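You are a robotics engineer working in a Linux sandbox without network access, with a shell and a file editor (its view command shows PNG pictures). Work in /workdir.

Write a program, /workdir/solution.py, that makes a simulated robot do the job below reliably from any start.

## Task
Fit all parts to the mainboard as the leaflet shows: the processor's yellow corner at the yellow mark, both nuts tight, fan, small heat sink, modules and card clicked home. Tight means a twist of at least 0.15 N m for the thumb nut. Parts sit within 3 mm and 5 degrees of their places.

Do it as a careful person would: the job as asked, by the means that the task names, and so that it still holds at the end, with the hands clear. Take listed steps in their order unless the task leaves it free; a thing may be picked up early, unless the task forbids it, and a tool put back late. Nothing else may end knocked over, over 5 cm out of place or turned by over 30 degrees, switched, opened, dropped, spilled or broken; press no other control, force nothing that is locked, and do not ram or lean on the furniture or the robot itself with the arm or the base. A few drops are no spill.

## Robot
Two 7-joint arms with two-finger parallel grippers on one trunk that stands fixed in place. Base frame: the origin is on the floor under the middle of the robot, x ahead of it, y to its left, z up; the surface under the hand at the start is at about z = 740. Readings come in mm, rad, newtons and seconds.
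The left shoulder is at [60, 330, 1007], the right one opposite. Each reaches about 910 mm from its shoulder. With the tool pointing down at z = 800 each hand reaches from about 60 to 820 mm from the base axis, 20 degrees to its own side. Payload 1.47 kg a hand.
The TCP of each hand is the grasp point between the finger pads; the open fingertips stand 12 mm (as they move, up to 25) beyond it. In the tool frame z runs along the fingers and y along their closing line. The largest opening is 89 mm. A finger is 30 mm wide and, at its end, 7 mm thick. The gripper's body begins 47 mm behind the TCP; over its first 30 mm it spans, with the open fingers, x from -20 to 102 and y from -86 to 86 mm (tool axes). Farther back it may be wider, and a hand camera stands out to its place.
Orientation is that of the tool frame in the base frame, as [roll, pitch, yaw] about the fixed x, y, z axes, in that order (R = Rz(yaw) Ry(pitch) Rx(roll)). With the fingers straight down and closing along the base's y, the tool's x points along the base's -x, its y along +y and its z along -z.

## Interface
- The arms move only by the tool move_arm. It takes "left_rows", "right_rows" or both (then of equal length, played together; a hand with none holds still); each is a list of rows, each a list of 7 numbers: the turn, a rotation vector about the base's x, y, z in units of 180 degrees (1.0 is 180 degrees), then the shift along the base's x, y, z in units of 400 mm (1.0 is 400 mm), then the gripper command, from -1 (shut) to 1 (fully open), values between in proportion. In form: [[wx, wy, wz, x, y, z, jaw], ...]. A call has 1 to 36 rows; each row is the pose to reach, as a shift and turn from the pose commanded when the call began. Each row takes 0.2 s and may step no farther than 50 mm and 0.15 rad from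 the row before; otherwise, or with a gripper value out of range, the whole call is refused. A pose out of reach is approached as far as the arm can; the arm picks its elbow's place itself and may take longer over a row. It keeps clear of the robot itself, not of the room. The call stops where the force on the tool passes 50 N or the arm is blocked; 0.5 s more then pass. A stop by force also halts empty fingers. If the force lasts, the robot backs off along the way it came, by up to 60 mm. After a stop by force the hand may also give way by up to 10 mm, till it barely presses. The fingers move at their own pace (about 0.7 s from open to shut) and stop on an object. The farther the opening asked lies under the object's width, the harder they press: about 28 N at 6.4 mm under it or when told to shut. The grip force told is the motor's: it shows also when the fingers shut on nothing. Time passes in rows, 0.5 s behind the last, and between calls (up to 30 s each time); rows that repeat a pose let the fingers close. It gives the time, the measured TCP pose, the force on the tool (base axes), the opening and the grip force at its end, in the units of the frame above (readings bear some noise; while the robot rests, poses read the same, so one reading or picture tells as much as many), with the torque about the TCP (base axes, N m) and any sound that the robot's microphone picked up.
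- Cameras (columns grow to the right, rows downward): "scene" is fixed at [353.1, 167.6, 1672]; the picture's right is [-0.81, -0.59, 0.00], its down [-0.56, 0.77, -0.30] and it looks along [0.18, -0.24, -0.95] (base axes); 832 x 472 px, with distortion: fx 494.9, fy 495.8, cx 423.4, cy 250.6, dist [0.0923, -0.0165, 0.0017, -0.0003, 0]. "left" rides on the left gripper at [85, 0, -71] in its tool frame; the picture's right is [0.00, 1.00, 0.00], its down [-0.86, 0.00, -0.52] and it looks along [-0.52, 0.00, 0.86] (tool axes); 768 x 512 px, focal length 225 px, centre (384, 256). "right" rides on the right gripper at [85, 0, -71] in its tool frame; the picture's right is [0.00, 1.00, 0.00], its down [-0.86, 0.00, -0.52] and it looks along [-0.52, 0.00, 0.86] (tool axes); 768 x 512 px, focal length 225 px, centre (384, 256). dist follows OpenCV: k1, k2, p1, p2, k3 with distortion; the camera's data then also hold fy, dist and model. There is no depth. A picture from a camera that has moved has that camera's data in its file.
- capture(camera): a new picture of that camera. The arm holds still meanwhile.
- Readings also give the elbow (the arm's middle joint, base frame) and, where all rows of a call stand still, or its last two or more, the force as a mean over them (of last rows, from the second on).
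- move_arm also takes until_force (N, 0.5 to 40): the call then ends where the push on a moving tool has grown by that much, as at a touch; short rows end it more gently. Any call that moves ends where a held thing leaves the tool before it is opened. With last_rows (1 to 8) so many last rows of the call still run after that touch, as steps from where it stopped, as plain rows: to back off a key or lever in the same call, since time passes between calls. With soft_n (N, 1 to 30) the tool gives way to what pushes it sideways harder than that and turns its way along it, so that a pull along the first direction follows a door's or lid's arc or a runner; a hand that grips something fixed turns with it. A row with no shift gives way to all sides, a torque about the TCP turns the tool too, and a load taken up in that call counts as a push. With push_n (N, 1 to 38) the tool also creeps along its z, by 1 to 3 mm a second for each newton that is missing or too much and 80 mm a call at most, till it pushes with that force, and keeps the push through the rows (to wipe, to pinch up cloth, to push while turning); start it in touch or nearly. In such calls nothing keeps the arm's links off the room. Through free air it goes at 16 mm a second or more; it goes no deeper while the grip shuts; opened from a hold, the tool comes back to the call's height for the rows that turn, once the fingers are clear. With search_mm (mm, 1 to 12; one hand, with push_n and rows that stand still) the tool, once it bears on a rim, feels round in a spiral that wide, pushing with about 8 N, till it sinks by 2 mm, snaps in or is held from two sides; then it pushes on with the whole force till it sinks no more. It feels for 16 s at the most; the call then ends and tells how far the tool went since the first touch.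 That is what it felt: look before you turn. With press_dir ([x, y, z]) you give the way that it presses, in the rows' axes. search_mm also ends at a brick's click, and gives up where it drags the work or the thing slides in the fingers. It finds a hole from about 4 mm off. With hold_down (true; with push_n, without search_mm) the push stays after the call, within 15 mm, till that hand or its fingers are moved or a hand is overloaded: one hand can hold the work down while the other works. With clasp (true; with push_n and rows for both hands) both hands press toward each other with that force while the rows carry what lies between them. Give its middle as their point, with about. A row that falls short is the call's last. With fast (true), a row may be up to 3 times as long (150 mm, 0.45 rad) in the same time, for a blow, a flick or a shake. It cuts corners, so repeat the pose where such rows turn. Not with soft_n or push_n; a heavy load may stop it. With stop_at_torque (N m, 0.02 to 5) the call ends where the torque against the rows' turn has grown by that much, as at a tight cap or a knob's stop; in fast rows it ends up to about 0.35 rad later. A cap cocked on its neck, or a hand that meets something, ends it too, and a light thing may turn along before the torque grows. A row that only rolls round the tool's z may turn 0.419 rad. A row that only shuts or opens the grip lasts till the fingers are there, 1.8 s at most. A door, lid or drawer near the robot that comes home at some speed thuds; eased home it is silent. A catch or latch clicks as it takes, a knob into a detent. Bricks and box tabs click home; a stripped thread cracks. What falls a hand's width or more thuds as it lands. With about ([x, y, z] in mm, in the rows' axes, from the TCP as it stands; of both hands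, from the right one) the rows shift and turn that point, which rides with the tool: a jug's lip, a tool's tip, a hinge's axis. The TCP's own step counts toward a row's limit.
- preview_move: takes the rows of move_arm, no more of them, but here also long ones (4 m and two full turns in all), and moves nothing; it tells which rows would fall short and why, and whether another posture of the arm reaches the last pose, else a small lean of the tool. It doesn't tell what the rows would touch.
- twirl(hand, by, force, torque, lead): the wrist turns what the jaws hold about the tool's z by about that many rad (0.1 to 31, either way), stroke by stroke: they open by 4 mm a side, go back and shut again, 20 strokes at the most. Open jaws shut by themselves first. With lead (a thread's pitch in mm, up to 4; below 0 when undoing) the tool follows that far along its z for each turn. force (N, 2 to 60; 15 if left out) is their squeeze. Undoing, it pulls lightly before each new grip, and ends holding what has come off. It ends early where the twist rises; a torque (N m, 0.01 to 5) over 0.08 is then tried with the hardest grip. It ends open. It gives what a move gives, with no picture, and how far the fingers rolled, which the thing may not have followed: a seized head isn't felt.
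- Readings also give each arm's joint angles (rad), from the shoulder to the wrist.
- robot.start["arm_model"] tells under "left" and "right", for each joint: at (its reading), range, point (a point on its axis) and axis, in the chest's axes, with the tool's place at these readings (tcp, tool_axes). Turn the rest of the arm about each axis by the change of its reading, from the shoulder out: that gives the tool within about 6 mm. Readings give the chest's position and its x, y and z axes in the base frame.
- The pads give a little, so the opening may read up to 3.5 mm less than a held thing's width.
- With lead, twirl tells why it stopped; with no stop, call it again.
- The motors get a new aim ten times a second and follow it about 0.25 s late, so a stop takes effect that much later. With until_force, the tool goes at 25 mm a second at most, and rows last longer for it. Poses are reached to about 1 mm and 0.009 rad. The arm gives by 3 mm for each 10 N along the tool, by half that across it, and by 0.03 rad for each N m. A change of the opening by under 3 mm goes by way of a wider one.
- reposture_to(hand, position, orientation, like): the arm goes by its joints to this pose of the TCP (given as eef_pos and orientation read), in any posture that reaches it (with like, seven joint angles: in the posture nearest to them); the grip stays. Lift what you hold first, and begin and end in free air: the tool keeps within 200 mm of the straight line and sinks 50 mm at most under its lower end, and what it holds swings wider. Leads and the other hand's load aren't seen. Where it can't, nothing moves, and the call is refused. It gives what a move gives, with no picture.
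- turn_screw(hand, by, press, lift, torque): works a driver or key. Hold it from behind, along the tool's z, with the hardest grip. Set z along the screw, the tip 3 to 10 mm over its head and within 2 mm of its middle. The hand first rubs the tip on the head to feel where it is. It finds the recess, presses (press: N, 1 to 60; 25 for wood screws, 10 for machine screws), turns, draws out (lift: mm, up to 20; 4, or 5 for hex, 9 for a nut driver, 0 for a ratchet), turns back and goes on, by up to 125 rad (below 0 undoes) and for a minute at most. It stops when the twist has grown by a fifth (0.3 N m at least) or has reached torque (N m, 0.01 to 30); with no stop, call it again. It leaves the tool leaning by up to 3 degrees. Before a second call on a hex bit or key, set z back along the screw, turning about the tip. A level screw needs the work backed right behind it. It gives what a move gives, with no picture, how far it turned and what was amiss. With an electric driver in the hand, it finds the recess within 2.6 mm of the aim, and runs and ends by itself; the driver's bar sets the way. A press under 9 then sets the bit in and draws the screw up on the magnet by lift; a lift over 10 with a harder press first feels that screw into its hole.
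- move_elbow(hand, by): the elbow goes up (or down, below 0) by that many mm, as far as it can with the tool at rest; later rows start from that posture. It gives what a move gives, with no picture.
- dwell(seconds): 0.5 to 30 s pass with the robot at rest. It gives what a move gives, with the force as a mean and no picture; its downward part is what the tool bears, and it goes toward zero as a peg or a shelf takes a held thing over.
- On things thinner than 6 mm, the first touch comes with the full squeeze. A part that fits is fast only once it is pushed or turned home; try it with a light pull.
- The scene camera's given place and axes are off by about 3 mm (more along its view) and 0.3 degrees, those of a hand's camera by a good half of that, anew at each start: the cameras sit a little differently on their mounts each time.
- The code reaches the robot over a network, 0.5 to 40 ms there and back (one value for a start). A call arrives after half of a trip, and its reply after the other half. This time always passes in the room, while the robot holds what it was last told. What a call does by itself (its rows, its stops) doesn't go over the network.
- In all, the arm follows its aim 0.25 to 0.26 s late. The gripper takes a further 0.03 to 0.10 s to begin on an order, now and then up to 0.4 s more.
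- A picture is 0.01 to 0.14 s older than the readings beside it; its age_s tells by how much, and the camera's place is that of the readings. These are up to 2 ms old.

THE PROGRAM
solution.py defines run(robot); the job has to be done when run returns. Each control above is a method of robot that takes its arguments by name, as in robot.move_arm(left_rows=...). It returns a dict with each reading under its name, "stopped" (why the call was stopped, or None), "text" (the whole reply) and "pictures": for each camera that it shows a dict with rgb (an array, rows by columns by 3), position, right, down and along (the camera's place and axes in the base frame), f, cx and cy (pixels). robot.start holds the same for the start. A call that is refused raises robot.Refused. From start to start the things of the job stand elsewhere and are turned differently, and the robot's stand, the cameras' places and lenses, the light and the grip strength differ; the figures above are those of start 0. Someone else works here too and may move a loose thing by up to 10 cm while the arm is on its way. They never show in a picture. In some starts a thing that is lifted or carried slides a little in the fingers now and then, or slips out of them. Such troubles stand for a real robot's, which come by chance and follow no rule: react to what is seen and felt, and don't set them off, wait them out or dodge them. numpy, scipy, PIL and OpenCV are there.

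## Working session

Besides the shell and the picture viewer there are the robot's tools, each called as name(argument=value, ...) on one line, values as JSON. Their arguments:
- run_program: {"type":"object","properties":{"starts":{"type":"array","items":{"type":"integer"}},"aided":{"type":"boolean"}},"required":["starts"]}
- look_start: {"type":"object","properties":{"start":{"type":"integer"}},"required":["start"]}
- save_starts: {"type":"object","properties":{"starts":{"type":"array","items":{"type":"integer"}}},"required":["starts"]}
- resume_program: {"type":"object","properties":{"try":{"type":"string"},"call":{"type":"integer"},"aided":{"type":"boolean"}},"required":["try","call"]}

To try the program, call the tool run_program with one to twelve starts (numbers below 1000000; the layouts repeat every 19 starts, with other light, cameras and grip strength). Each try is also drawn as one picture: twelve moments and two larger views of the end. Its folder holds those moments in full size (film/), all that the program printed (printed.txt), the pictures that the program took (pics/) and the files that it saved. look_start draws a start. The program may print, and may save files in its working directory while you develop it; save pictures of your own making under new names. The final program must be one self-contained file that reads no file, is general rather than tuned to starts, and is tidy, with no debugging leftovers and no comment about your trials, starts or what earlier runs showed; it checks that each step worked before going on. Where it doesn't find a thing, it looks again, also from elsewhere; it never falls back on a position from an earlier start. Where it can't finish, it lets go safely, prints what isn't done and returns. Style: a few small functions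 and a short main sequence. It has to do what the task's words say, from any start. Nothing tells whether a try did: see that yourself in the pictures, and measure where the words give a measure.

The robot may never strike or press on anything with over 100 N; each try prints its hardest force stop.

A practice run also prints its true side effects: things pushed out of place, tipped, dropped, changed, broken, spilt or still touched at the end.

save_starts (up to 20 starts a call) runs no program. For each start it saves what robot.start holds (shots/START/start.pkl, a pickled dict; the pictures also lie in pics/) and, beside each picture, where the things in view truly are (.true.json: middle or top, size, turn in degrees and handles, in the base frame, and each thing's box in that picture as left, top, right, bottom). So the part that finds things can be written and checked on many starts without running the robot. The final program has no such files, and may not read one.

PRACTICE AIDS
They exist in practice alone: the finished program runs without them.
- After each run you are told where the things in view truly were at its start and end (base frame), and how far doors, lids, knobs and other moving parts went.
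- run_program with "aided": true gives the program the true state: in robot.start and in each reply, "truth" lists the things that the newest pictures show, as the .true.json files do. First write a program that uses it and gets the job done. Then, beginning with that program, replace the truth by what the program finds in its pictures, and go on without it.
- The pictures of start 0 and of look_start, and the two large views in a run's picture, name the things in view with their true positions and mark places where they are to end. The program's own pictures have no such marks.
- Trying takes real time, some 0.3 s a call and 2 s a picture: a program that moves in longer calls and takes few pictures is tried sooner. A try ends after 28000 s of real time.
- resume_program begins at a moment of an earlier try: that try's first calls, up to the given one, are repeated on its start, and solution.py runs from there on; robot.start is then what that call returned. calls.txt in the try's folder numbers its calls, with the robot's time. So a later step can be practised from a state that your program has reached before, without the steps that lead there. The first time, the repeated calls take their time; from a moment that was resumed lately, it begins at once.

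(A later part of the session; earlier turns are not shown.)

```bash
cd /workdir; cat src/f_arm.py src/g_bench.py
```

```text
# ---------------------------------------------------------------- arms

DOWN = pose(yaw=180, roll=180)
LENS = pose(85, 0, -71) @ pose(pitch=-31.15) @ pose(yaw=90)
WRIST_LENGTH, WRIST_OFFSET, FULL_STRETCH = 247.0, 76.0, 644.0
TWIST_RANGE = (-140, 160)
TRAVEL_Z = TABLE_Z + 95


def in_axes(frames, vectors):
    """The x, y and z parts of vectors in the axes of frames."""
    return np.einsum("...ji,...j->i...", frames[..., :3, :3], vectors)


def tilt_of(hands):
    return np.degrees(np.arccos(np.clip(-hands[..., 2, 2], -1, 1)))


class Arm:
    """One arm: its readings, its moves and its camera."""

    def __init__(self, robot, name):
        self.robot, self.name, self.side = robot, name, 1 if name == "left" else -1
        self.shoulder = np.add(robot.start["chest position"], robot.start["arm_model"][name]["point"][0])
        self.mount, self.gain = LENS, np.ones(3)
        self.held, self.span, self.clicked = None, 0.0, False
        self.read(robot.start)
        self.aim, self.opening = self.frame, min(self.width, 89.0)

    def read(self, reply):
        self.frame = pose(*reply[self.name + "_eef_pos"], *np.degrees(reply[self.name + "_orientation"])[::-1])
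        self.force = np.array(reply.get(self.name + "_mean force", reply[self.name + "_ft_force"]))
        self.torque = np.array(reply[self.name + "_torque"])
        self.width = reply[self.name + "_gripper_width"]
        self.joints = reply[self.name + "_joint angles"]
        self.stopped = reply["stopped"] or ""
        self.clicked |= "snap" in str(reply.get("heard"))

    def bearing(self, frame):
        x, y = frame[:2, 3] - self.shoulder[:2]
        return math.degrees(math.atan2(y, x))

    def twist(self, hands):
        """How far the wrist is turned from its middle, where the camera is on the far side."""
        forearm = unit((hands[..., :3, 3] - self.shoulder) * (1, 1, 0)) - (0, 0, 0.6)
        x, y, _ = in_axes(hands, forearm)
        return self.side * np.degrees(np.arctan2(y, x))

    def stretch(self, hands):
        """The distance from shoulder to wrist that a pose needs."""
        x, y, z = in_axes(hands, self.shoulder - hands[..., :3, 3])
        return np.hypot(np.hypot(x, y) - WRIST_OFFSET, z + WRIST_LENGTH)

    def strain(self, hands):
        """How awkward poses are for the arm; infinite where it cannot take them."""
        stretch, twist = self.stretch(hands), self.twist(hands)
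        possible = (stretch < FULL_STRETCH + 8) & (TWIST_RANGE[0] < twist) & (twist < TWIST_RANGE[1])
        return np.where(possible, np.maximum(stretch - FULL_STRETCH + 12, 0) / 2 + stretch / 200 + (twist / 130) ** 2, np.inf)

    def upright(self, x, y, z, twist):
        """A pose with the fingers straight down."""
        return pose(x, y, z, self.bearing(pose(x, y)) + self.side * twist - 180) @ DOWN

    def within_reach(self, frame, limit=FULL_STRETCH):
        """The pose, leaned toward the shoulder about its lowest point if it is too far away."""
        tip = self.held.place if self.held else pose(z=20)
        pivot = pose(*(frame @ tip)[:3, 3], self.bearing(frame))
        for lean in np.arange(0, 45, 0.25):
            leaned = pivot @ pose(pitch=-lean) @ inv(pivot) @ frame
            if self.stretch(leaned) <= limit:
                break
        return leaned

    def route(self, start, goal, step):
        """Poses on the line between two poses, with the wrist turning the way that it can."""
        roll = self.side * (self.twist(start) - self.twist(goal))
        rest = gap(start, goal @ pose(yaw=-roll))[3:]
        shift = goal[:3, 3] - start[:3, 3]
        count = max(1, math.ceil(max(norm(shift) / step, (norm(rest[:2]) + abs(rest[2] + roll)) / 7)))
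        frames = []
        for share in np.arange(1, count + 1) / count:
            frame = start @ nudge(np.r_[0, 0, 0, share * rest]) @ pose(yaw=share * roll)
            frame[:3, 3] = start[:3, 3] + share * shift
            frames.append(frame)
        return frames

    def follow(self, frames, **options):
        """Runs through the poses; returns whether the call ran to its end."""
        rows = []
        for frame in frames[:36]:
            turn = Rotation.from_matrix(frame[:3, :3] @ self.aim[:3, :3].T).as_rotvec() / np.pi
            rows.append([*turn.tolist(), *((frame - self.aim)[:3, 3] / 400).tolist(), self.opening / 44.5 - 1])
        self.read(self.robot.move_arm(**{self.name + "_rows": rows}, **options))
        stopped, self.aim = self.stopped, frames[len(rows) - 1]
        if not stopped and norm((self.aim - self.frame)[:3, 3]) > 2 and norm(self.force) < 3:
            self.read(self.robot.dwell(seconds=0.5))
        error = gap(self.aim, self.frame)
        self.aim = self.frame if stopped or norm(error[:3]) > 3 else self.aim @ nudge(0.4 * error)
        trace(self, frames, options)
        self.check_hold(stopped)
        if stopped or len(frames) <= 36:
            return not stopped
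        return norm(error) < 30 and self.follow(self.route(self.aim, frames[36], 40) + frames[37:], **options)

    def check_hold(self, stopped=""):
        if self.held and (self.width < self.span / 2 or "left the tool" in stopped):
            part = self.release()
            self.jaws(self.span + 10)
            raise Lost(f"the {part.name} slipped out of the fingers")

    def release(self, base=None):
        part, self.held = self.held, None
        part.put(part.frame, base)
        return part

    def shift(self, x, y, z, **options):
        return self.follow([pose(x, y, z) @ self.aim], **options)

    def go(self, *goals, step=40, **options):
        """Moves in straight lines through the poses and comes to rest at the last."""
        frames = [self.aim]
        for goal in goals:
            frames += self.route(frames[-1], self.within_reach(goal), step)
        arrived = self.follow(frames[1:] + frames[-1:], **options)
        if not arrived and not options:
            raise Trouble(f"the {self.name} arm was stopped on its way")
        return arrived

    def travel(self, goal):
        """Goes up until the hand and what it holds pass over everything, across, and down to a pose."""
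        if norm((goal - self.aim)[:2, 3]) < 15 and norm(gap(self.aim, goal)[3:]) < 10:
            return self.go(goal)
        corners = hand_shape(0).corners
        if self.held:
            corners = np.vstack([corners, moved(self.held.place, self.held.shape.corners)])
        safe = TRAVEL_Z - min((corners @ frame[2, :3]).min() for frame in self.route(self.aim, goal, 40) + [self.aim])
        over = [self.within_reach(raised(frame, max(0, safe - frame[2, 3])), FULL_STRETCH - 15) for frame in (self.aim, goal)]
        self.go(*over, goal)

    def roll(self, angle, **options):
        """Turns the hand about its fingers, clockwise from behind."""
        shares = np.linspace(0, 1, int(abs(angle) / 23.2) + 2)[1:]
        return self.follow([self.aim @ pose(yaw=share * angle) for share in shares], **options)

    def unload(self, force=0.0):
        """Backs off until the hand presses down with no more than about this force."""
        for _ in range(5):
            excess = self.force - (0, 0, min(force, self.force[2]))
            if norm(excess) > 2.5:
                self.shift(*(excess * (0.08, 0.08, 0.3)))

    def jaws(self, opening):
        self.opening = min(opening, 89.0)
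        self.follow([self.aim])

    def park(self):
        goal = self.upright(400, 320 * self.side, TABLE_Z + 220, np.clip(self.twist(self.aim), -90, 90))
        if norm((goal - self.aim)[:3, 3]) > 10:
            self.travel(goal)

    def look(self):
        self.read(self.robot.dwell(seconds=0.5))
        self.check_hold()
        picture = self.robot.capture(camera=self.name)["pictures"][self.name]
        return View(picture, self)

    def look_at(self, x, y, height, twist):
        self.travel(self.within_reach(self.upright(x, y, TABLE_Z + height, twist), FULL_STRETCH - 25))
        return self.look()


# ---------------------------------------------------------------- what is where

SURVEYS = [((600, 85, -70), (600, 145, 105)), ((480, 230, 0), (700, 160, 60)), ((450, 60, -110), (680, 60, 120))]
IN_SLOT, IN_HAND, LOOSE_IN_HAND = (1, 1, 0.5, 1, 1, 1), (0.05, 0.05, 5, 0.05, 0.05, 0.05), (2, 2, 3, 2, 2, 2)
SURE = 0.45


class Bench:
    """The two arms, and what is known about the things of the job."""

    def __init__(self, robot):
        self.arms = [Arm(robot, "right"), Arm(robot, "left")]
        self.board, holders, self.parts = kit()
        self.things = [self.board, *holders, *self.parts]
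        self.area = None

    def scene(self, *without):
        return [(t.shape, t.frame) for t in self.things if t.known and t not in without]

    def use(self, arm):
        for other in self.arms:
            if other is not arm:
                other.park()

    def judge(self, thing, frame, views, slack=ON_TABLE, reaches=(14, 10, 2.5)):
        """The thing's pose refined from a guess, and how sure the views make it."""
        carried = [t for t in self.things if t.base is thing]
        others = self.scene(thing, *carried) + [(t.shape, frame @ t.place) for t in carried]
        best = fit(thing.shape, frame, views, others, slack, reaches)
        while thing.ribs and slack[0] > thing.ribs:
            beside = [fit(thing.shape, best[0] @ pose(x), views, others, slack, (2.5,)) for x in both([thing.ribs])]
            if max(score for _, score in beside) < best[1] + 0.02:
                break
            best = max(beside, key=lambda found: found[1])
        like = likeness(thing.shape, best[0], views, others)
        note('judge', thing.name, desc(best[0]), 'moved', gap(frame, best[0]).round(1), f'edges {best[1]:.2f} like {like:.2f}')
        return best[0], best[1] * min(1, like / 0.4)

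    def confirm(self, thing, views, slack=ON_TABLE, reaches=(14, 10, 2.5)):
        """Whether the views show the thing about where it was; if so its pose is corrected."""
        frame, sure = self.judge(thing, thing.frame, views, slack, reaches)
        if sure > SURE:
            thing.put(frame, thing.base)
        note('   ', truth_of(thing))
        return sure > SURE

    def see(self, part, views):
        """Whether the views show a part about where it was, on the table or on its base."""
        if part.base is None:
            return self.confirm(part, views)
        return self.confirm(part.base, views) and (self.confirm(part, views, IN_SLOT, (4, 2.5)) or part.fastening == "screw")

    def see_held(self, arm, views, slack):
        """Measures how far the held part has slid in the fingers."""
        part = arm.held
        slack = np.sqrt(np.kron(np.eye(2), np.square(part.frame[:3, :3].T)) @ np.square(slack))
        found = [self.judge(part, raised(part.frame, -slide), views, slack, (6, 2.5)) for slide in (0, 4)]
        frame, sure = found[int(found[1][1] > found[0][1] + 0.05)]
        if sure > SURE:
            part.put(frame, arm)
        note('   held', truth_of(part))

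    def search(self, thing, views, area):
        """Looks for a thing that stands on the table somewhere in an area."""
        group = [(thing.shape, np.eye(4))] + [(t.shape, t.place) for t in self.things if t.base is thing]
        found = [(*self.judge(thing, guess, views), merit)
                 for guess, merit in candidates(group, views, area, thing.period, 3)]
        frame, sure, _ = max(found, key=lambda f: f[1] * f[2])
        if sure > SURE - 0.05:
            thing.put(frame)
        return sure > SURE - 0.05

    def survey(self, wanted):
        """Looks over the whole table, from more and more places, until the things are found."""
        views = []
        for stations in SURVEYS:
            for arm in self.arms:
                self.use(arm)
                new = [arm.look_at(x, y * arm.side, 230, twist) for x, y, twist in stations]
                gain = np.mean([table_gain(view) for view in new], 0).astype(np.float32)
                arm.gain = arm.gain * gain
                for view in new:
                    view.image *= gain
                views += new
            wanted = [thing for thing in wanted if not self.search(thing, views, TABLE_AREA)]
            if not wanted:
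                return
        raise Trouble("not found: " + ", ".join(thing.name for thing in wanted))

    def calibrate(self, arm):
        """Corrects the camera's place on the hand, from the board seen with the hand turned three ways."""
        self.use(arm)
        views = [arm.look_at(*self.board.frame[:2, 3], 130, twist) for twist in (90, 0, -90)]
        frame, mount, others = self.board.frame, arm.mount, self.scene(self.board)
        for reach in (8, 6, 4, 2.5, 2.5):
            edges = [visible_edges(BOARD, frame, view, others) for view in views]
            step, score = settle(
                lambda s: [v.project(moved(frame @ pose(s[0], s[1], 0, s[2]), e[0]), v.camera @ nudge(s[3:]))
                           for v, e in zip(views, edges)], edges, views, (3, 3, 1, 2, 2, 2, 0.2, 0.2, 0.2), reach)
            frame, mount = frame @ pose(step[0], step[1], 0, step[2]), mount @ nudge(step[3:])
            for view in views:
                view.camera = view.hand @ mount
        note('calibrate', arm.name, gap(LENS, mount), f'{score:.2f}', desc(frame))
        if score > 0.55:
            arm.mount = mount
            self.board.put(frame)
        return score > 0.55

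    def get_bearings(self):
        for arm in self.arms:
            arm.roll(arm.side * math.degrees(arm.joints[6]))
        self.survey([thing for thing in self.things if thing.base is None])
        corners = np.vstack([moved(frame, shape.corners) for shape, frame in self.scene()])
        self.area = np.array([corners.min(0), corners.max(0)])[:, :2]
        for arm in self.arms[::-1]:
            if not self.calibrate(arm):
                self.find_again(self.board, arm)
                self.calibrate(arm)

    def find_again(self, thing, arm):
        """Finds a thing that has been moved or dropped, first near where it was."""
        spot = thing.frame[:2, 3]
        views = [arm.look_at(*spot, 190, twist) for twist in (-80, 80)]
        for base, place in [thing.home, (self.board, thing.seat)] if isinstance(thing, Part) else []:
            if base is not None and self.confirm(base, views):
                frame, sure = self.judge(thing, base.frame @ place, views, IN_SLOT, (6, 2.5))
                if sure > SURE:
                    return thing.put(frame, base)
        if not self.search(thing, views, spot + [[-160], [160]]):
            self.survey([thing])
```

```bash
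cd /workdir; cat src/h_plan.py src/i_job.py
```

```text
# ---------------------------------------------------------------- choosing grips

PLAY = 11            # how much wider than a part the fingers open
HANDOVER_COST = 14
ACROSS = {"x": pose(yaw=90), "y": pose(), "z": pose(roll=90)}

Grip = collections.namedtuple("Grip", "cost hand width")      # the hand's pose in the part's frame
Hold = collections.namedtuple("Hold", "cost arm grip frame")  # an arm with a grip on the part at a pose


def cheapest(*choices):
    return min(choices, key=lambda choice: choice[0])


def pinch_grips(block, half_x, width, half_z):
    """Grips that close along the y axis of a block: from all round, at several places and depths."""
    face = np.insert(grid_over(np.array([[-1, -1], [1.01, 1.01]]), 0.05).reshape(-1, 2) * (half_x, half_z), 1, 0, 1)
    full = min(1, 15 / max(half_x, half_z)) * min(1, 9 / min(half_x, half_z))
    for angle in range(0, 360, 10):
        x, _, z = (face @ pose(pitch=angle)[:3, :3]).T
        for aside in np.linspace(-1, 1, 9) * (x.max() + 11):
            under = z[abs(x - aside) < 15]
            for depth in (1.5, 2.5, 5, 7.5, 10, 13, 18):
                share = min(1, (under < under.min() + depth).sum() / len(face) / full)
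                hand = block @ pose(pitch=angle) @ pose(aside, 0, under.min() + depth - fingertip(width))
                yield Grip(1.5 * (1 - share) + 12 / depth + abs(aside) / 8, hand, width)


@functools.cache
def grips(shape, pinches):
    """All grips in which the fingers touch the part only where they should."""
    found = []
    for rank, (axes, middle, halves) in enumerate(pinches):
        for axis in axes:
            half_x, half_y, half_z = abs(np.array(halves) @ ACROSS[axis][:3, :3])
            found += [Grip(cost + 2.5 * rank, hand @ pose(yaw=flip), width)
                      for cost, hand, width in pinch_grips(pose(*middle) @ ACROSS[axis], half_x, 2 * half_y, half_z)
                      if clearance(hand_shape(round(width + 2)), hand, [(shape, np.eye(4))]) > 0 for flip in (0, 180)]
    return found


def crowding(bench, hand, width, play, *without):
    """How little room the hand has at a pose, open and shut; infinite if none."""
    wide, shut = hand_shape(round(width + play)), hand_shape(round(width))
    room = moved(hand, shut.corners)[:, 2].min() + 0.5 - TABLE_Z
    for shape in (wide, shut):
        room = min(room, clearance(shape, hand, bench.scene(*without))) if room >= 0 else room
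    x, y, height = moved(raised(hand, -TABLE_Z), wide.corners).T
    (_, right), (far, left) = bench.area
    beyond = max(0, *(x - far - 10 - height / 2), *(np.maximum(right - y, y - left)[height < 100] - 25))
    return max(0, 2 - room) + beyond / 4 if room >= 0 else math.inf


def holds(bench, part, frame, play):
    """For each arm and grip on the part at a pose: the least it may cost, and a function for the Hold itself."""
    frames, choices = part.alike(frame), grips(part.shape, part.pinches)
    hands = np.array(frames)[:, None] @ np.array([grip.hand for grip in choices])
    costs = np.where(tilt_of(hands) < 55, tilt_of(hands) / 10, np.inf) + [grip.cost for grip in choices]
    costs = np.hstack([costs + arm.strain(hands) for arm in bench.arms])

    @functools.cache
    def hold(number):
        arm, grip = bench.arms[number // len(choices)], choices[number % len(choices)]
        best = Hold(math.inf, arm, grip, frame)
        for turn in np.argsort(costs[:, number]):
            if costs[turn, number] < best.cost:
                cost = costs[turn, number] + crowding(bench, frames[turn] @ grip.hand, grip.width, play, part)
                best = cheapest(best, Hold(cost, arm, grip, frames[turn]))
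        return best
    return costs.min(0), hold


def handover(part, givers, takers, limit):
    """The cheapest pair of Holds, one for each arm, that can be on the part together."""
    costs = np.array([[a.cost + b.cost + HANDOVER_COST if a.arm is not b.arm else np.inf for b in takers] for a in givers])
    best = limit, None, None
    for number in np.argsort(costs, axis=None)[:60000]:
        giver, taker, cost = givers[number // len(takers)], takers[number % len(takers)], costs.flat[number]
        scene = [(hand_shape(round(giver.grip.width + 4)), giver.grip.hand)]
        for turn in part.alike(np.eye(4)) if cost < best[0] else ():
            hand = turn @ taker.grip.hand
            room = clearance(hand_shape(round(taker.grip.width + PLAY - 2)), hand, scene)
            if room > 0.5:
                turned = taker._replace(grip=taker.grip._replace(hand=hand), frame=taker.frame @ inv(turn))
                best = cheapest(best, (cost + max(0, 3 - room), giver, turned))
    return best


def plan(bench, part):
    """The Holds for picking the part up and for fitting it; their arms differ if it has to change hands."""
    picks, pick_hold = holds(bench, part, part.frame, PLAY)
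    fits, fit_hold = holds(bench, part, raised(bench.board.frame @ part.seat, part.release + 0.5), PLAY - 4)
    best = 80, None, None
    for number in np.argsort(picks + fits):
        if picks[number] + fits[number] < best[0] and pick_hold(number).cost + fits[number] < best[0]:
            best = cheapest(best, (pick_hold(number).cost + fit_hold(number).cost, pick_hold(number), fit_hold(number)))
    if best[0] > picks.min() + fits.min() + HANDOVER_COST:
        givers, takers = ([hold(n) for n in np.argsort(costs)[:4000] if hold(n).cost < best[0]]
                          for costs, hold in ((picks, pick_hold), (fits, fit_hold)))
        best = cheapest(best, handover(part, givers, takers, best[0]))
    if best[1] is None:
        raise Trouble(f"the hands cannot bring the {part.name} to its place")
    note('plan', part.name, f'{best[0]:.1f}', *(told(h) for h in best[1:]))
    return best[1:]


# ---------------------------------------------------------------- carrying

HOVER = 45
MEETING = (490, 0)


def behind(hand, distance):
    return hand @ pose(z=-distance)


def take(arm, part, grip):
    """Moves the open fingers onto the part and shuts them; returns whether they have it."""
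    hand = part.frame @ grip.hand
    arm.go(behind(hand, 25))
    if arm.go(hand, step=4, until_force=5) and norm(gap(arm.frame, hand)) < 4:
        error = gap(arm.frame, hand)
        arm.jaws(0)
        if -3.5 < arm.width - grip.width < 2.5 and arm.width > grip.width / 2:
            part.put(arm.frame @ nudge(error * (1, 0, 1, 0, 1, 0)) @ inv(grip.hand), arm)
            arm.held, arm.span = part, grip.width
            return True
    let_go(arm, grip.width + PLAY)
    return False


def let_go(arm, opening, distance=HOVER):
    arm.unload()
    arm.jaws(opening)
    arm.go(behind(arm.aim, min(distance, 30)), step=10)
    arm.go(behind(arm.aim, max(0, distance - 30)))


def pick(bench, part):
    """Finds the part, grips it and draws it straight up; returns the Hold that it is to be fitted with."""
    for _ in range(5):
        first, last = plan(bench, part)
        arm = first.arm
        part.put(first.frame, part.base)
        bench.use(arm)
        arm.opening = first.grip.width + PLAY
        arm.travel(behind(part.frame @ first.grip.hand, HOVER))
        if not bench.see(part, [arm.look()]):
            bench.find_again(part, arm)
        elif norm(gap(first.frame, part.frame)) < 8:
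            if not take(arm, part, first.grip):
                raise Lost(f"the fingers missed the {part.name}")
            arm.go(raised(arm.aim, 20), step=5)
            return last
    raise Trouble(f"the {part.name} cannot be made out")


def meeting_pose(hands):
    """A pose of the part above the table that suits both arms, given each arm's hand in the part's frame."""
    (right, first), (left, second) = sorted(hands, key=lambda pair: pair[0].side)
    level = nudge(np.r_[0, 0, 0, Rotation.align_vectors([[0, 1, 0]], [first[:3, 2] - second[:3, 2]])[0].as_rotvec(True)])
    corners = np.vstack([moved(hand, hand_shape(20).corners) for hand in (first, second)])
    choices = []
    for pitch, roll, yaw in itertools.product(range(0, 360, 15), (-20, 0, 20), (-30, 0, 30)):
        frame = pose(*MEETING, 0, yaw, 0, roll) @ pose(pitch=pitch) @ level
        frame = raised(frame, TRAVEL_Z - moved(frame, corners)[:, 2].min())
        choices.append((sum(arm.strain(frame @ hand) + (tilt_of(frame @ hand) / 45) ** 2 for arm, hand in hands), frame))
    return cheapest(*choices)[1]


def hand_over(bench, giver, taker, grip):
    """Passes the held part from one hand to the other."""
    part = giver.held
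    giver.travel(meeting_pose([(giver, inv(part.place)), (taker, grip.hand)]) @ inv(part.place))
    taker.opening = grip.width + PLAY
    taker.travel(behind(part.frame @ grip.hand, 130))
    for _ in range(3):
        taker.go(behind(part.frame @ grip.hand, 35))
        bench.see_held(giver, [giver.look(), taker.look()], LOOSE_IN_HAND)
        if take(taker, part, grip):
            giver.held = None
            let_go(giver, giver.span + PLAY, 130)
            return giver.park()
    taker.go(behind(taker.aim, 90))
    raise Trouble(f"the {part.name} does not change hands")


def set_down(arm, hand):
    """Lowers what the arm holds until it bears, and lets go of it."""
    arm.travel(raised(hand, 30))
    arm.go(raised(hand, -30), step=3, until_force=3)
    arm.release()
    let_go(arm, arm.span + PLAY)


# ---------------------------------------------------------------- fitting

def line_up(bench, arm, goal, height, slack):
    """Holds the part over its goal on the board, and measures board and part afresh."""
    for _ in range(4):
        expected = bench.board.frame @ goal @ inv(arm.held.place)
        arm.travel(raised(expected, height))
        view = arm.look()
        bench.see_held(arm, [view], slack)
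        if not bench.confirm(bench.board, [view]):
            bench.find_again(bench.board, arm)
        elif norm(gap(expected, bench.board.frame @ goal @ inv(arm.held.place))) < 8:
            return
    raise Trouble("the mainboard cannot be made out")


def press(arm, goal, limit):
    """Pushes the held part down in line with its goal, until it clicks, resists or strays."""
    for _ in range(25):
        error = (goal - arm.held.frame)[:3, 3]
        note('      rel', (-error).round(1))
        if arm.clicked or arm.force[2] > limit or norm(error[:2]) > 2.5 or error[2] > 9:
            return
        arm.shift(*(0.5 * error[:2] + 0.06 * arm.force[:2]), -1.2)


def insert(arm, goal):
    """Lowers the held part to its goal; returns whether it got home."""
    part, arm.clicked = arm.held, False
    clicks = part.fastening == "click"
    arm.go(raised(goal, part.entry + 2 - part.release) @ inv(part.place), step=5, until_force=4)
    arm.go(raised(goal, -1) @ inv(part.place), step=1.5, until_force=3)
    if part.fastening != "press":
        press(arm, goal, part.push)
    error = (part.frame - goal)[:3, 3]
    note('RESULT insert', part.name, error.round(1), arm.clicked)
    return arm.clicked if clicks else error[2] < 2.5 and norm(error[:2]) < 2.5


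def place(bench, arm, goal, slack):
    """Sets the held part into its place on the board and lets go of it."""
    part = arm.held
    line_up(bench, arm, goal, 75, slack)
    for _ in range(6):
        line_up(bench, arm, goal, part.entry + 10, slack)
        if insert(arm, bench.board.frame @ goal):
            arm.release().put(bench.board.frame @ raised(goal, -part.release - 0.5), bench.board)
            return let_go(arm, arm.span + PLAY - 4)
        arm.unload()
        arm.go(raised(arm.aim, 25), step=5)
    raise Trouble(f"the {part.name} does not go in")


def press_down(bench, arm, part):
    """Presses on the top of a part with the shut fingers; returns how far it stands proud."""
    top = part.frame @ pose(z=part.shape.high[2])
    hand = arm.upright(*raised(top, fingertip(0))[:3, 3], arm.twist(arm.aim))
    arm.opening = 0
    arm.travel(raised(hand, 15))
    arm.go(raised(hand, -2), step=1.5, until_force=3)
    for _ in range(8):
        if arm.force[2] < 10:
            arm.shift(0, 0, -1.2)
    proud = (arm.frame - hand)[2, 3]
    note('RESULT press_down', part.name, round(proud, 1))
    arm.unload()
    arm.go(raised(hand, HOVER), step=10)
    return proud


def install(bench, part):
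    """Carries a part to the board, again and again if need be, until it is there."""
    for _ in range(6):
        note('=====', part.name)
        try:
            hold, slack = pick(bench, part), IN_HAND
            arm, goal = part.base, inv(bench.board.frame) @ hold.frame
            if arm is not hold.arm:
                hand_over(bench, arm, hold.arm, hold.grip)
                arm, slack = hold.arm, LOOSE_IN_HAND
            place(bench, arm, goal, slack)
            if part.fastening == "press":
                press_down(bench, arm, part)
            if not bench.see(part, [arm.look()]):
                note('RESULT unconfirmed', part.name)
            return
        except Lost as lost:
            note('RESULT lost', lost)
            bench.find_again(part, min(bench.arms, key=lambda a: a.stretch(a.upright(*part.frame[:3, 3], 0))))
    raise Trouble(f"the {part.name} keeps getting lost")


# ---------------------------------------------------------------- nuts

KNOB = 21.6


def twist_tight(arm):
    """Twists on in short steps; returns whether the nut resists well over the twist asked for."""
    firm = 0
    for _ in range(12):
        firm += not arm.roll(12, stop_at_torque=0.3) or arm.torque[2] > 0.19
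        note('      torque', arm.torque)
        if firm == 3:
            break
    return firm == 3


def screw(bench, nut, strokes):
    """Turns a nut down by so many strokes at most; returns whether it is tight."""
    note('=====', 'screw', nut.name)
    arm = min(bench.arms, key=lambda a: a.stretch(a.upright(*nut.frame[:3, 3], 0)))
    first, last = TWIST_RANGE[::-arm.side]

    def around_nut():
        return arm.upright(*moved(bench.board.frame @ nut.seat, (0, 0, 23.8 + fingertip(KNOB))), first)

    bench.use(arm)
    arm.opening = KNOB + PLAY
    arm.travel(raised(around_nut(), HOVER))
    if not bench.confirm(bench.board, [arm.look()]):
        bench.find_again(bench.board, arm)
        arm.travel(raised(around_nut(), HOVER))
    resists = tight = False
    for _ in range(strokes):
        if not arm.go(around_nut(), step=4, until_force=6):
            break
        arm.jaws(0)
        if abs(arm.width - KNOB) > 2.5:
            break
        tight = resists and twist_tight(arm)
        resists = not (resists or arm.roll(abs(last - first), stop_at_torque=0.15))
        arm.jaws(KNOB + PLAY)
        if tight:
            break
        arm.roll(arm.side * (arm.twist(arm.aim) - first))
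    let_go(arm, KNOB + PLAY)
    note('RESULT screw', nut.name, tight)
    return tight


def tighten(bench, nuts):
    """Runs both nuts down, then tightens them in turn."""
    screw(bench, nuts[0], 6)
    for nut in nuts[::-1] + nuts[1:]:
        if not screw(bench, nut, 14) and not screw(bench, nut, 6):
            raise Trouble(f"the {nut.name} does not come tight")


# ---------------------------------------------------------------- the job

def run(robot):
    bench = Bench(robot)
    _T['bench'] = bench
    nuts = [part for part in bench.parts if part.fastening == "screw"]
    to_do = list(bench.parts)
    try:
        bench.get_bearings()
        for part in bench.parts:
            install(bench, part)
            if part is nuts[-1]:
                tighten(bench, nuts)
            to_do.remove(part)
    except (Trouble, robot.Refused) as trouble:
        print(f"Stopped, because {trouble}. Not done:", ", ".join(part.name for part in to_do))
        note('RESULT stopped', trouble)
    for arm in bench.arms:
        arm.park()
```

```bash
cd /workdir; cat dev/trace.py dev/off.py dev/res.sh dev/slippy.py dev/drops.py dev/build.sh; cat /tmp/x12.py; cat /tmp/p2.py; ls; ls runs 2>/dev/null | head -50; df -h . | tail -1
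```

```text
import pickle as _pk, re
np.set_printoptions(precision=2, suppress=True, linewidth=200)
_T = {'n': 0, 'calls': 0, 'truth': None, 't': 0}
_LOG = open('log.txt', 'a', buffering=1)
def note(*a): print(' ', *a, file=_LOG)
def trace(a, frames, options):
    import sys
    f = sys._getframe(2)
    while f.f_code.co_name in ('go', 'travel', 'follow', 'jaws', 'shift'): f = f.f_back
    e = a.frame[:3, 3] - frames[-1][:3, 3]
    note(f"#{_T['calls']} {_T['t']:.0f}s {a.name[0]} {f.f_code.co_name} n{len(frames)} {options or ''} at {a.frame[:3,3].round(1)} e {e.round(1)} {gap(frames[-1], a.frame)[3:].round(1)} f {a.force.round(1)} w {a.width} q7 {_T[a.name][6]:.2f} tw {a.twist(a.frame):.0f} st {a.stretch(a.frame):.0f}", _T['heard'] or '', a.stopped[:60])
    if (norm(e) > 4 or norm(gap(frames[-1], a.frame)[3:]) > 3) and not options and len(frames) <= 36 or _T.get('verbose'):
        note('      joints', np.array(a.joints), 'text', ' | '.join(l for l in _T['text'].split('\n') if not re.match(r'(left|right|chest)[_ ]|time', l))[:500])
def desc(T): return f"{T[:3,3].round(1)} yaw {yaw_of(T):.1f} tilt {gap(pose(*T[:3,3],yaw_of(T)),T)[3:5].round(1)}"
_read0 = Arm.read
def _read(s, rep):
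    _T['t'] = rep['time']; _T['text'] = rep.get('text', ''); _T[s.name] = rep[s.name + '_joint angles']; _T['heard'] = rep.get('heard'); _T['calls'] += rep is not s.robot.start
    _read0(s, rep)
Arm.read = _read
def _look(s):
    s.read(s.robot.dwell(seconds=0.5)); s.check_hold()
    cap = s.robot.capture(camera=s.name); p = cap['pictures'][s.name]; _T['calls'] += 1; _T['n'] += 1
    v = View(p, s); v.id = _T['n']; v.truth = cap.get('truth')
    _T['truth'] = cap.get('truth')
    _pk.dump(dict(jpg=cv2.imencode('.png', p['rgb'])[1], f=p['f'], cx=p['cx'], cy=p['cy'], frame=s.frame, mount=s.mount, gain=s.gain, width=s.width, name=s.name, truth=cap.get('truth'), call=_T['calls'], things=[(t.name, t.frame if t.known else None, getattr(t.base, 'name', None)) for t in _T['bench'].things] if 'bench' in _T else None), open(f"v{_T['n']:03d}.pkl", 'wb'))
    note(f"#{_T['calls']} look v{_T['n']:03d}")
    return v
Arm.look = _look

def truth_of(thing):
    th = _T['truth']
    if not th: return ''
    th = th['things'] if isinstance(th, dict) else th
    key = thing.name.replace('first ', '').replace('second ', '')
    c = [t for t in th if t['name'] == key or t['name'] == 'processor ' + key]
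    if not c: return 'unseen'
    mid = moved(thing.frame, (thing.shape.low + thing.shape.high) / 2)
    t = min(c, key=lambda t: norm(mid - t['centre']))
    return f"truth-est {(np.array(t['centre']) - mid).round(1)} yaw {t.get('yaw')} tilt {t.get('tilt')}"

def told(h):
    hand = h.frame @ h.grip.hand; tip = (h.grip.hand @ pose(z=fingertip(h.grip.width)))[:3, 3]
    return f"[{h.arm.name[0]} {h.cost:.1f} w{h.grip.width:.0f} tip {tip.round(1)} tilt {tilt_of(hand):.0f} st {h.arm.stretch(hand):.0f} tw {h.arm.twist(hand):.0f}]"
import sys,glob,pickle,time,types; sys.path.insert(0,'/workdir/dev')
for _f in sorted(glob.glob('/workdir/src/[a-z]_*.py')): exec(compile(open(_f).read(),_f,'exec'))
from PIL import Image
from geo import tile,gam
np.set_printoptions(precision=2,suppress=True,linewidth=190)
def note(*a): print(' ',*a)
def desc(T): return f"{T[:3,3].round(1)} yaw {yaw_of(T):.1f} tilt {gap(pose(*T[:3,3],yaw_of(T)),T)[3:5].round(1)}"
def loadv(f,gain=None,mount=None):
    d=pickle.load(open(f,'rb')); p=dict(rgb=cv2.imdecode(d['jpg'],1),f=d['f'],cx=d['cx'],cy=d['cy'])
    a=types.SimpleNamespace(frame=d['frame'],mount=d['mount'] if mount is None else mount,gain=d['gain'] if gain is None else gain,width=d['width'],name=d['name'])
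    v=View(p,a); v.d=d; v.arm=a; v.truth=d['truth']; return v
LAY=pickle.load(open('/workdir/dev/layouts.pkl','rb'))
def true_pose(start,name,k=0,z=740):
    c,y=LAY[start%19][name][k]; return pose(c[0],c[1],z,y)
def overlay(shape,frame,v,others=(),size=400,pad=14):
    pts,ac,ch,_=visible_edges(shape,frame,v,list(others))
    px=v.project(moved(frame,shape.corners)); lo=np.clip(px.min(0)-pad,0,[767,511]); hi=np.clip(px.max(0)+pad,0,[767,511])
    s=size/max(max(hi-lo),20); M=np.array([[s,0,-lo[0]*s],[0,s,-lo[1]*s]])
    im=gam(np.clip(cv2.warpAffine(v.image,M,(size,size),flags=cv2.INTER_CUBIC),0,255),0.7)
    if len(pts):
        p=v.project(moved(frame,pts)); o_,s_=edge_peaks(edge_evidence(v,p,ac,ch,2.5),2.5); off,good=o_[:,4],s_[:,4]>0
        for q,o,g in zip((p-lo)*s,off,good): cv2.circle(im,tuple(int(round(a)) for a in q),1,(0,255,255) if g and abs(o)<1 else (255,0,255),-1)
    return im
def shot(v,s=1,g=0.8): return cv2.resize(gam(np.clip(v.image,0,255),g),None,fx=s,fy=s,interpolation=cv2.INTER_AREA)
CAL2={'right':np.array([1.082,-0.719,-0.312,0.016,-0.034,0.063]),'left':np.array([0.76,0.16,-0.346,0.072,-0.007,-0.008])}
def load2(pat,run='/workdir/runs/003_start2/'):
    out=[]
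    for f in sorted(glob.glob(run+pat)):
        rep,cap=pickle.load(open(f,'rb')); (n,p),=cap['pictures'].items()
        T=pose(*rep[n+'_eef_pos'],*np.degrees(rep[n+'_orientation'])[::-1])
        a=types.SimpleNamespace(frame=T,mount=LENS@pose(roll=-0.07)@nudge(CAL2[n]),gain=np.array([1.02,1.04,1.08]),width=rep[n+'_gripper_width'],name=n)
        v=View(p,a); v.name=f.split('/')[-1]; v.truth=cap.get('truth'); out.append(v)
    return out
B2=pose(564.87,-24.99,740,-95.31); PH2=pose(465.29,-194.93,740,-94.92); CH2=pose(509.6,141.1,740,-90.44)
KIT={t.name:t for t in (lambda k:[k[0],*k[1],*k[2]])(kit())}
def V(run,st,i): return loadv(f'/workdir/runs/{run:03d}_start{st}/v{i:03d}.pkl')
def known(v): return {n:f for n,f,b in v.d['things'] if f is not None}
def scene_of(v,*wo): return [(KIT[n].shape,f) for n,f in known(v).items() if n not in wo]
def tru(v,name):
    th=v.truth['things'] if isinstance(v.truth,dict) else v.truth
    return [t for t in th if name in t['name']]
def crop(v,frame,shape,size=400,pad=14,g=0.7):
    px=v.project(moved(frame,shape.corners)); lo=np.clip(px.min(0)-pad,0,[767,511]); hi=np.clip(px.max(0)+pad,0,[767,511])
    s=size/max(max(hi-lo),20); M=np.array([[s,0,-lo[0]*s],[0,s,-lo[1]*s]])
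    return gam(np.clip(cv2.warpAffine(v.image,M,(size,size),flags=cv2.INTER_CUBIC),0,255),g)
def told(h):
    hand = h.frame @ h.grip.hand; tip = (h.grip.hand @ pose(z=fingertip(h.grip.width)))[:3, 3]
    return f"[{h.arm.name[0]} {h.cost:.1f} w{h.grip.width:.0f} tip {tip.round(1)} tilt {tilt_of(hand):.0f} st {h.arm.stretch(hand):.0f} tw {h.arm.twist(hand):.0f}]"
def fake(st):
    s=pickle.load(open(f'/workdir/shots/{st}/start.pkl','rb')); b=Bench(types.SimpleNamespace(start=s))
    for t in b.things:
        if t.base is None:
            n={'fan':'processor fan'}.get(t.name,t.name)
            if n in LAY[st]: t.put(true_pose(st,n))
            elif n=='parts holder':
                c,y=LAY[st]['processor'][0]; t.put(pose(c[0],c[1],740,y)@pose(24,44))
            else:
                c,y=LAY[st]['video card'][0]; t.put(pose(c[0],c[1],740,y)@pose(0,37.3,0,-90))
    c=np.vstack([moved(f,s.corners) for s,f in b.scene()]); b.area=np.array([c.min(0),c.max(0)])[:,:2]; return b
#!/bin/bash
# usage: res.sh RUN [starts]
r=$1; shift
for d in $(ls -dv /workdir/runs/${r}_start*); do s=${d##*start}; if [ $# -gt 0 ] && [[ ! " $* " =~ " $s " ]]; then continue; fi
echo -n "[$s] "; grep -h 'RESULT' $d/log.txt | sed -E 's/ *RESULT //; s/first /1/; s/second /2/; s/thumb nut/nut/; s/ heat sink//; s/memory module/mem/; s/ module//; s/processor/cpu/; s/clock //; s/video //' | python3 -c "
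import sys,re
o=[]
for l in sys.stdin:
    l=l.strip(); m=re.match(r'insert (\S+) \[(.*)\] (\w+)',l)
    if m:
        e=[float(x) for x in m[2].split()]; ok=m[3]=='True' or (m[1] in('cpu','large','1nut','2nut','cell') and e[2]<1.5 and abs(e[0])+abs(e[1])<3)
        if not ok: o.append(f'{m[1]}({e[0]:.1f},{e[1]:.1f},{e[2]:.1f})')
        else: o.append(m[1][:2])
    elif l.startswith('screw'): o.append('T' if 'True' in l else 't')
    elif l.startswith('press_down'): o.append('pd'+l.split()[-1])
    else: o.append('<'+l[:60]+'>')
print(' '.join(o))"; done


STARTS = {492.9: 0, 415.4: 1, 445.6: 2, 425.7: 3, 405.1: 4, 410.9: 5, 428.2: 6, 422.2: 7, 414.0: 8, 422.0: 9, 448.7: 10, 488.5: 11, 436.7: 12, 429.2: 13, 412.0: 14, 461.3: 15, 540.6: 16, 500.9: 17, 441.1: 18}
def which_start(robot):
    x, y, z = robot.start['left_eef_pos']
    return min(STARTS.items(), key=lambda kv: abs(kv[0] - x) + (kv[1] in (7, 9)) * (abs(z - {7: 1032.9, 9: 1018.5}.get(kv[1], z)) > 5))[1]

class Slippy:
    """Practice only: lets a carried part fall in a long move."""
    def __init__(s, robot, seed):
        s.robot, s.armed, s.rng = robot, False, np.random.default_rng(seed)
    def __getattr__(s, n): return getattr(s.robot, n)
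    def move_arm(s, **kw):
        key = 'left_rows' if 'left_rows' in kw else 'right_rows'; rows = kw[key]
        arm = [a for a in _T['bench'].arms if key.startswith(a.name)][0]
        if s.armed and arm.held and len(rows) >= 6 and len(kw) == 1 and norm(rows[-1][3:5]) > 0.15:
            s.armed = False
            k = int(s.rng.integers(0, len(rows) - 3)); n = min(len(rows), k + 6)
            rows = [r[:6] + [min(1, (arm.span + 25) / 44.5 - 1)] if i >= k else r for i, r in enumerate(rows[:n])]
            note('RESULT induced', arm.held.name, k, len(kw[key]))
            s.robot.move_arm(**{key: rows}); _T['calls'] += 1
            rep = dict(s.robot.move_arm(**{key: [[0] * 6 + [-1]]}))
            rep['stopped'] = 'the held thing left the tool'
            return rep
        return s.robot.move_arm(**kw)
exec(open('/workdir/dev/off.py').read())
import json,re,os
DROPS=[]
for d in sorted(glob.glob('/workdir/runs/012_start*'),key=lambda d:int(d.split('start')[1])):
    st=int(d.split('start')[1])
    for l in open(d+'/log.txt'):
        if 'DROP' in l:
            r=json.loads(l.split('DROP')[1]); r['st']=st; DROPS.append(r)
#!/bin/sh
cd /workdir; cat src/*.py dev/trace.py $1 > solution.py; python3 -m py_compile solution.py && wc -l solution.py


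STARTS = {492.9: 0, 415.4: 1, 445.6: 2, 425.7: 3, 405.1: 4, 410.9: 5, 428.2: 6, 422.2: 7, 414.0: 8, 422.0: 9, 448.7: 10, 488.5: 11, 436.7: 12, 429.2: 13, 412.0: 14, 461.3: 15, 540.6: 16, 500.9: 17, 441.1: 18}
def which_start(robot):
    x, y, z = robot.start['left_eef_pos']
    return min(STARTS.items(), key=lambda kv: abs(kv[0] - x) + (kv[1] in (7, 9)) * (abs(z - {7: 1032.9, 9: 1018.5}.get(kv[1], z)) > 5))[1]

class Slippy:
    """Practice only: lets a carried part fall in a long move."""
    def __init__(s, robot, seed):
        s.robot, s.armed, s.rng = robot, False, np.random.default_rng(seed)
    def __getattr__(s, n): return getattr(s.robot, n)
    def move_arm(s, **kw):
        key = 'left_rows' if 'left_rows' in kw else 'right_rows'; rows = kw[key]
        arm = [a for a in _T['bench'].arms if key.startswith(a.name)][0]
        if s.armed and arm.held and len(rows) >= 6 and len(kw) == 1 and norm(rows[-1][3:5]) > 0.15:
            s.armed = False
            k = int(s.rng.integers(0, len(rows) - 3)); n = min(len(rows), k + 6)
            rows = [r[:6] + [min(1, (arm.span + 25) / 44.5 - 1)] if i >= k else r for i, r in enumerate(rows[:n])]
            note('RESULT induced', arm.held.name, k, len(kw[key]))
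            s.robot.move_arm(**{key: rows}); _T['calls'] += 1
            rep = dict(s.robot.move_arm(**{key: [[0] * 6 + [-1]]}))
            rep['stopped'] = 'the held thing left the tool'
            return rep
        return s.robot.move_arm(**kw)

_run0 = run
def insert(arm, goal):
    part, arm.clicked = arm.held, False
    clicks = part.fastening == "click"
    first = _T.get('last') is not part; _T['last'] = part
    off = np.zeros(2)
    if first and part.fastening != 'press':
        a = _T['rng'].uniform(0, 6.28); off = _T['off'] * np.array([math.cos(a), math.sin(a)])
    aim = pose(*off) @ goal
    arm.go(raised(aim, part.entry + 2 - part.release) @ inv(part.place), step=5, until_force=4)
    arm.go(raised(aim, -1) @ inv(part.place), step=1.5, until_force=3)
    note('EXP', part.name, 'off', (off @ goal[:2, :3]).round(1), 'touch', gap(goal, part.frame).round(1), arm.clicked)
    if part.fastening != "press" and not arm.clicked and (clicks or (part.frame - goal)[2, 3] > 1.5):
        t0 = _T['t']
        arm.follow([arm.aim] * 2, push_n=max(part.push, 8), search_mm=4, press_dir=[0, 0, -1]); arm.aim = arm.frame
        note('EXP   search', f"{_T['t'] - t0:.0f}s", gap(goal, part.frame).round(1), arm.force.round(1), arm.clicked, arm.stopped, '||', ' | '.join(l for l in _T['text'].split('\n') if not re.match(r'(left|right|chest)[_ ]|time', l))[:400])
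    error = (part.frame - goal)[:3, 3]
    note('RESULT insert', part.name, error.round(1), arm.clicked)
    return arm.clicked if clicks else error[2] < 2.5 and norm(error[:2]) < 2.5

def run(robot):
    st = which_start(robot); note('start', st)
    if st in (0, 2, 4, 13):
        _T['rng'] = np.random.default_rng(st); _T['off'] = {0: 1.5, 2: 2.2, 4: 3.0, 13: 2.2}[st]
        return _run0(robot)
    robot = Slippy(robot, st); bench = Bench(robot); _T['bench'] = bench
    bench.get_bearings()
    order = list(bench.parts); robot.rng.shuffle(order)
    for part in order:
        try:
            hold = pick(bench, part); arm = part.base; a = part.frame[:2, 3]
            robot.armed = True
            try: arm.travel(raised(hold.frame, 75) @ inv(part.place))
            except Lost: pass
            if arm.held: arm.release(); arm.jaws(arm.span + 20)
            robot.armed = False
            b = part.frame[:2, 3]; part.place = None; part.base = None
            n0 = _T['n'] + 1; s = 1 if arm.twist(arm.aim) > 0 else -1
            key = part.name.replace('first ', '').replace('second ', ''); seen = []
            for p, tw in ((b, 80 * s), ((a + b) / 2, 0), (a, -80 * s)):
                v = arm.look_at(*p, 190, tw)
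                seen += [t for t in v.truth if t['name'] in (key, 'processor ' + key)]
            done = _T.setdefault('dropped', [])
            others = [moved(t.frame, (t.shape.low + t.shape.high) / 2) for t in bench.parts if t.known and t.shape is part.shape] + [c for n, c in done if n == key]
            seen = [t for t in seen if all(norm(np.array(t['centre']) - o) > 6 for o in others)]
            if seen:
                c = np.array(seen[-1]['centre']); done.append((key, c))
                for tw in (-100 * s, 0, 100 * s):
                    arm.look_at(*c[:2], 110, tw)
            note('DROP', json.dumps(dict(name=part.name, a=a.tolist(), b=b.tolist(), first=n0, last=_T['n'], truth=seen[-1] if seen else None)))
        except (Trouble, robot.Refused) as e:
            note('RESULT failed', part.name, e)
    for arm in bench.arms: arm.park()
import json
exec(open('/workdir/dev/off.py').read())
for st in map(int,sys.argv[1:]):
    b=fake(st); print('start',st)
    for p in b.parts:
        t=time.time()
        try: plan(b,p)
        except Trouble as e: print(e)
        if time.time()-t>2: print(f'      {time.time()-t:.1f}s', len(grips(p.shape,p.pinches)))
        p.put(b.board.frame@p.seat,b.board)
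__pycache__
dev
pics
runs
shots
solution.py
src
start0
002_start2
003_start2
004_start2
005_start2
006_start2
007_start2
007_start21
007_start40
007_start59
008_start2
009_start0
009_start1
009_start10
009_start11
009_start13
009_start15
009_start17
009_start3
009_start4
009_start6
009_start8
009_start9
010_start0
010_start1
010_start10
010_start13
010_start16
010_start17
010_start2
010_start3
010_start4
010_start6
010_start8
010_start9
011_start16
012_start0
012_start1
012_start10
012_start12
012_start13
012_start2
012_start3
012_start4
012_start5
012_start6
012_start7
012_start9
/dev/vda        252G  3.7G   78G   5% /
```

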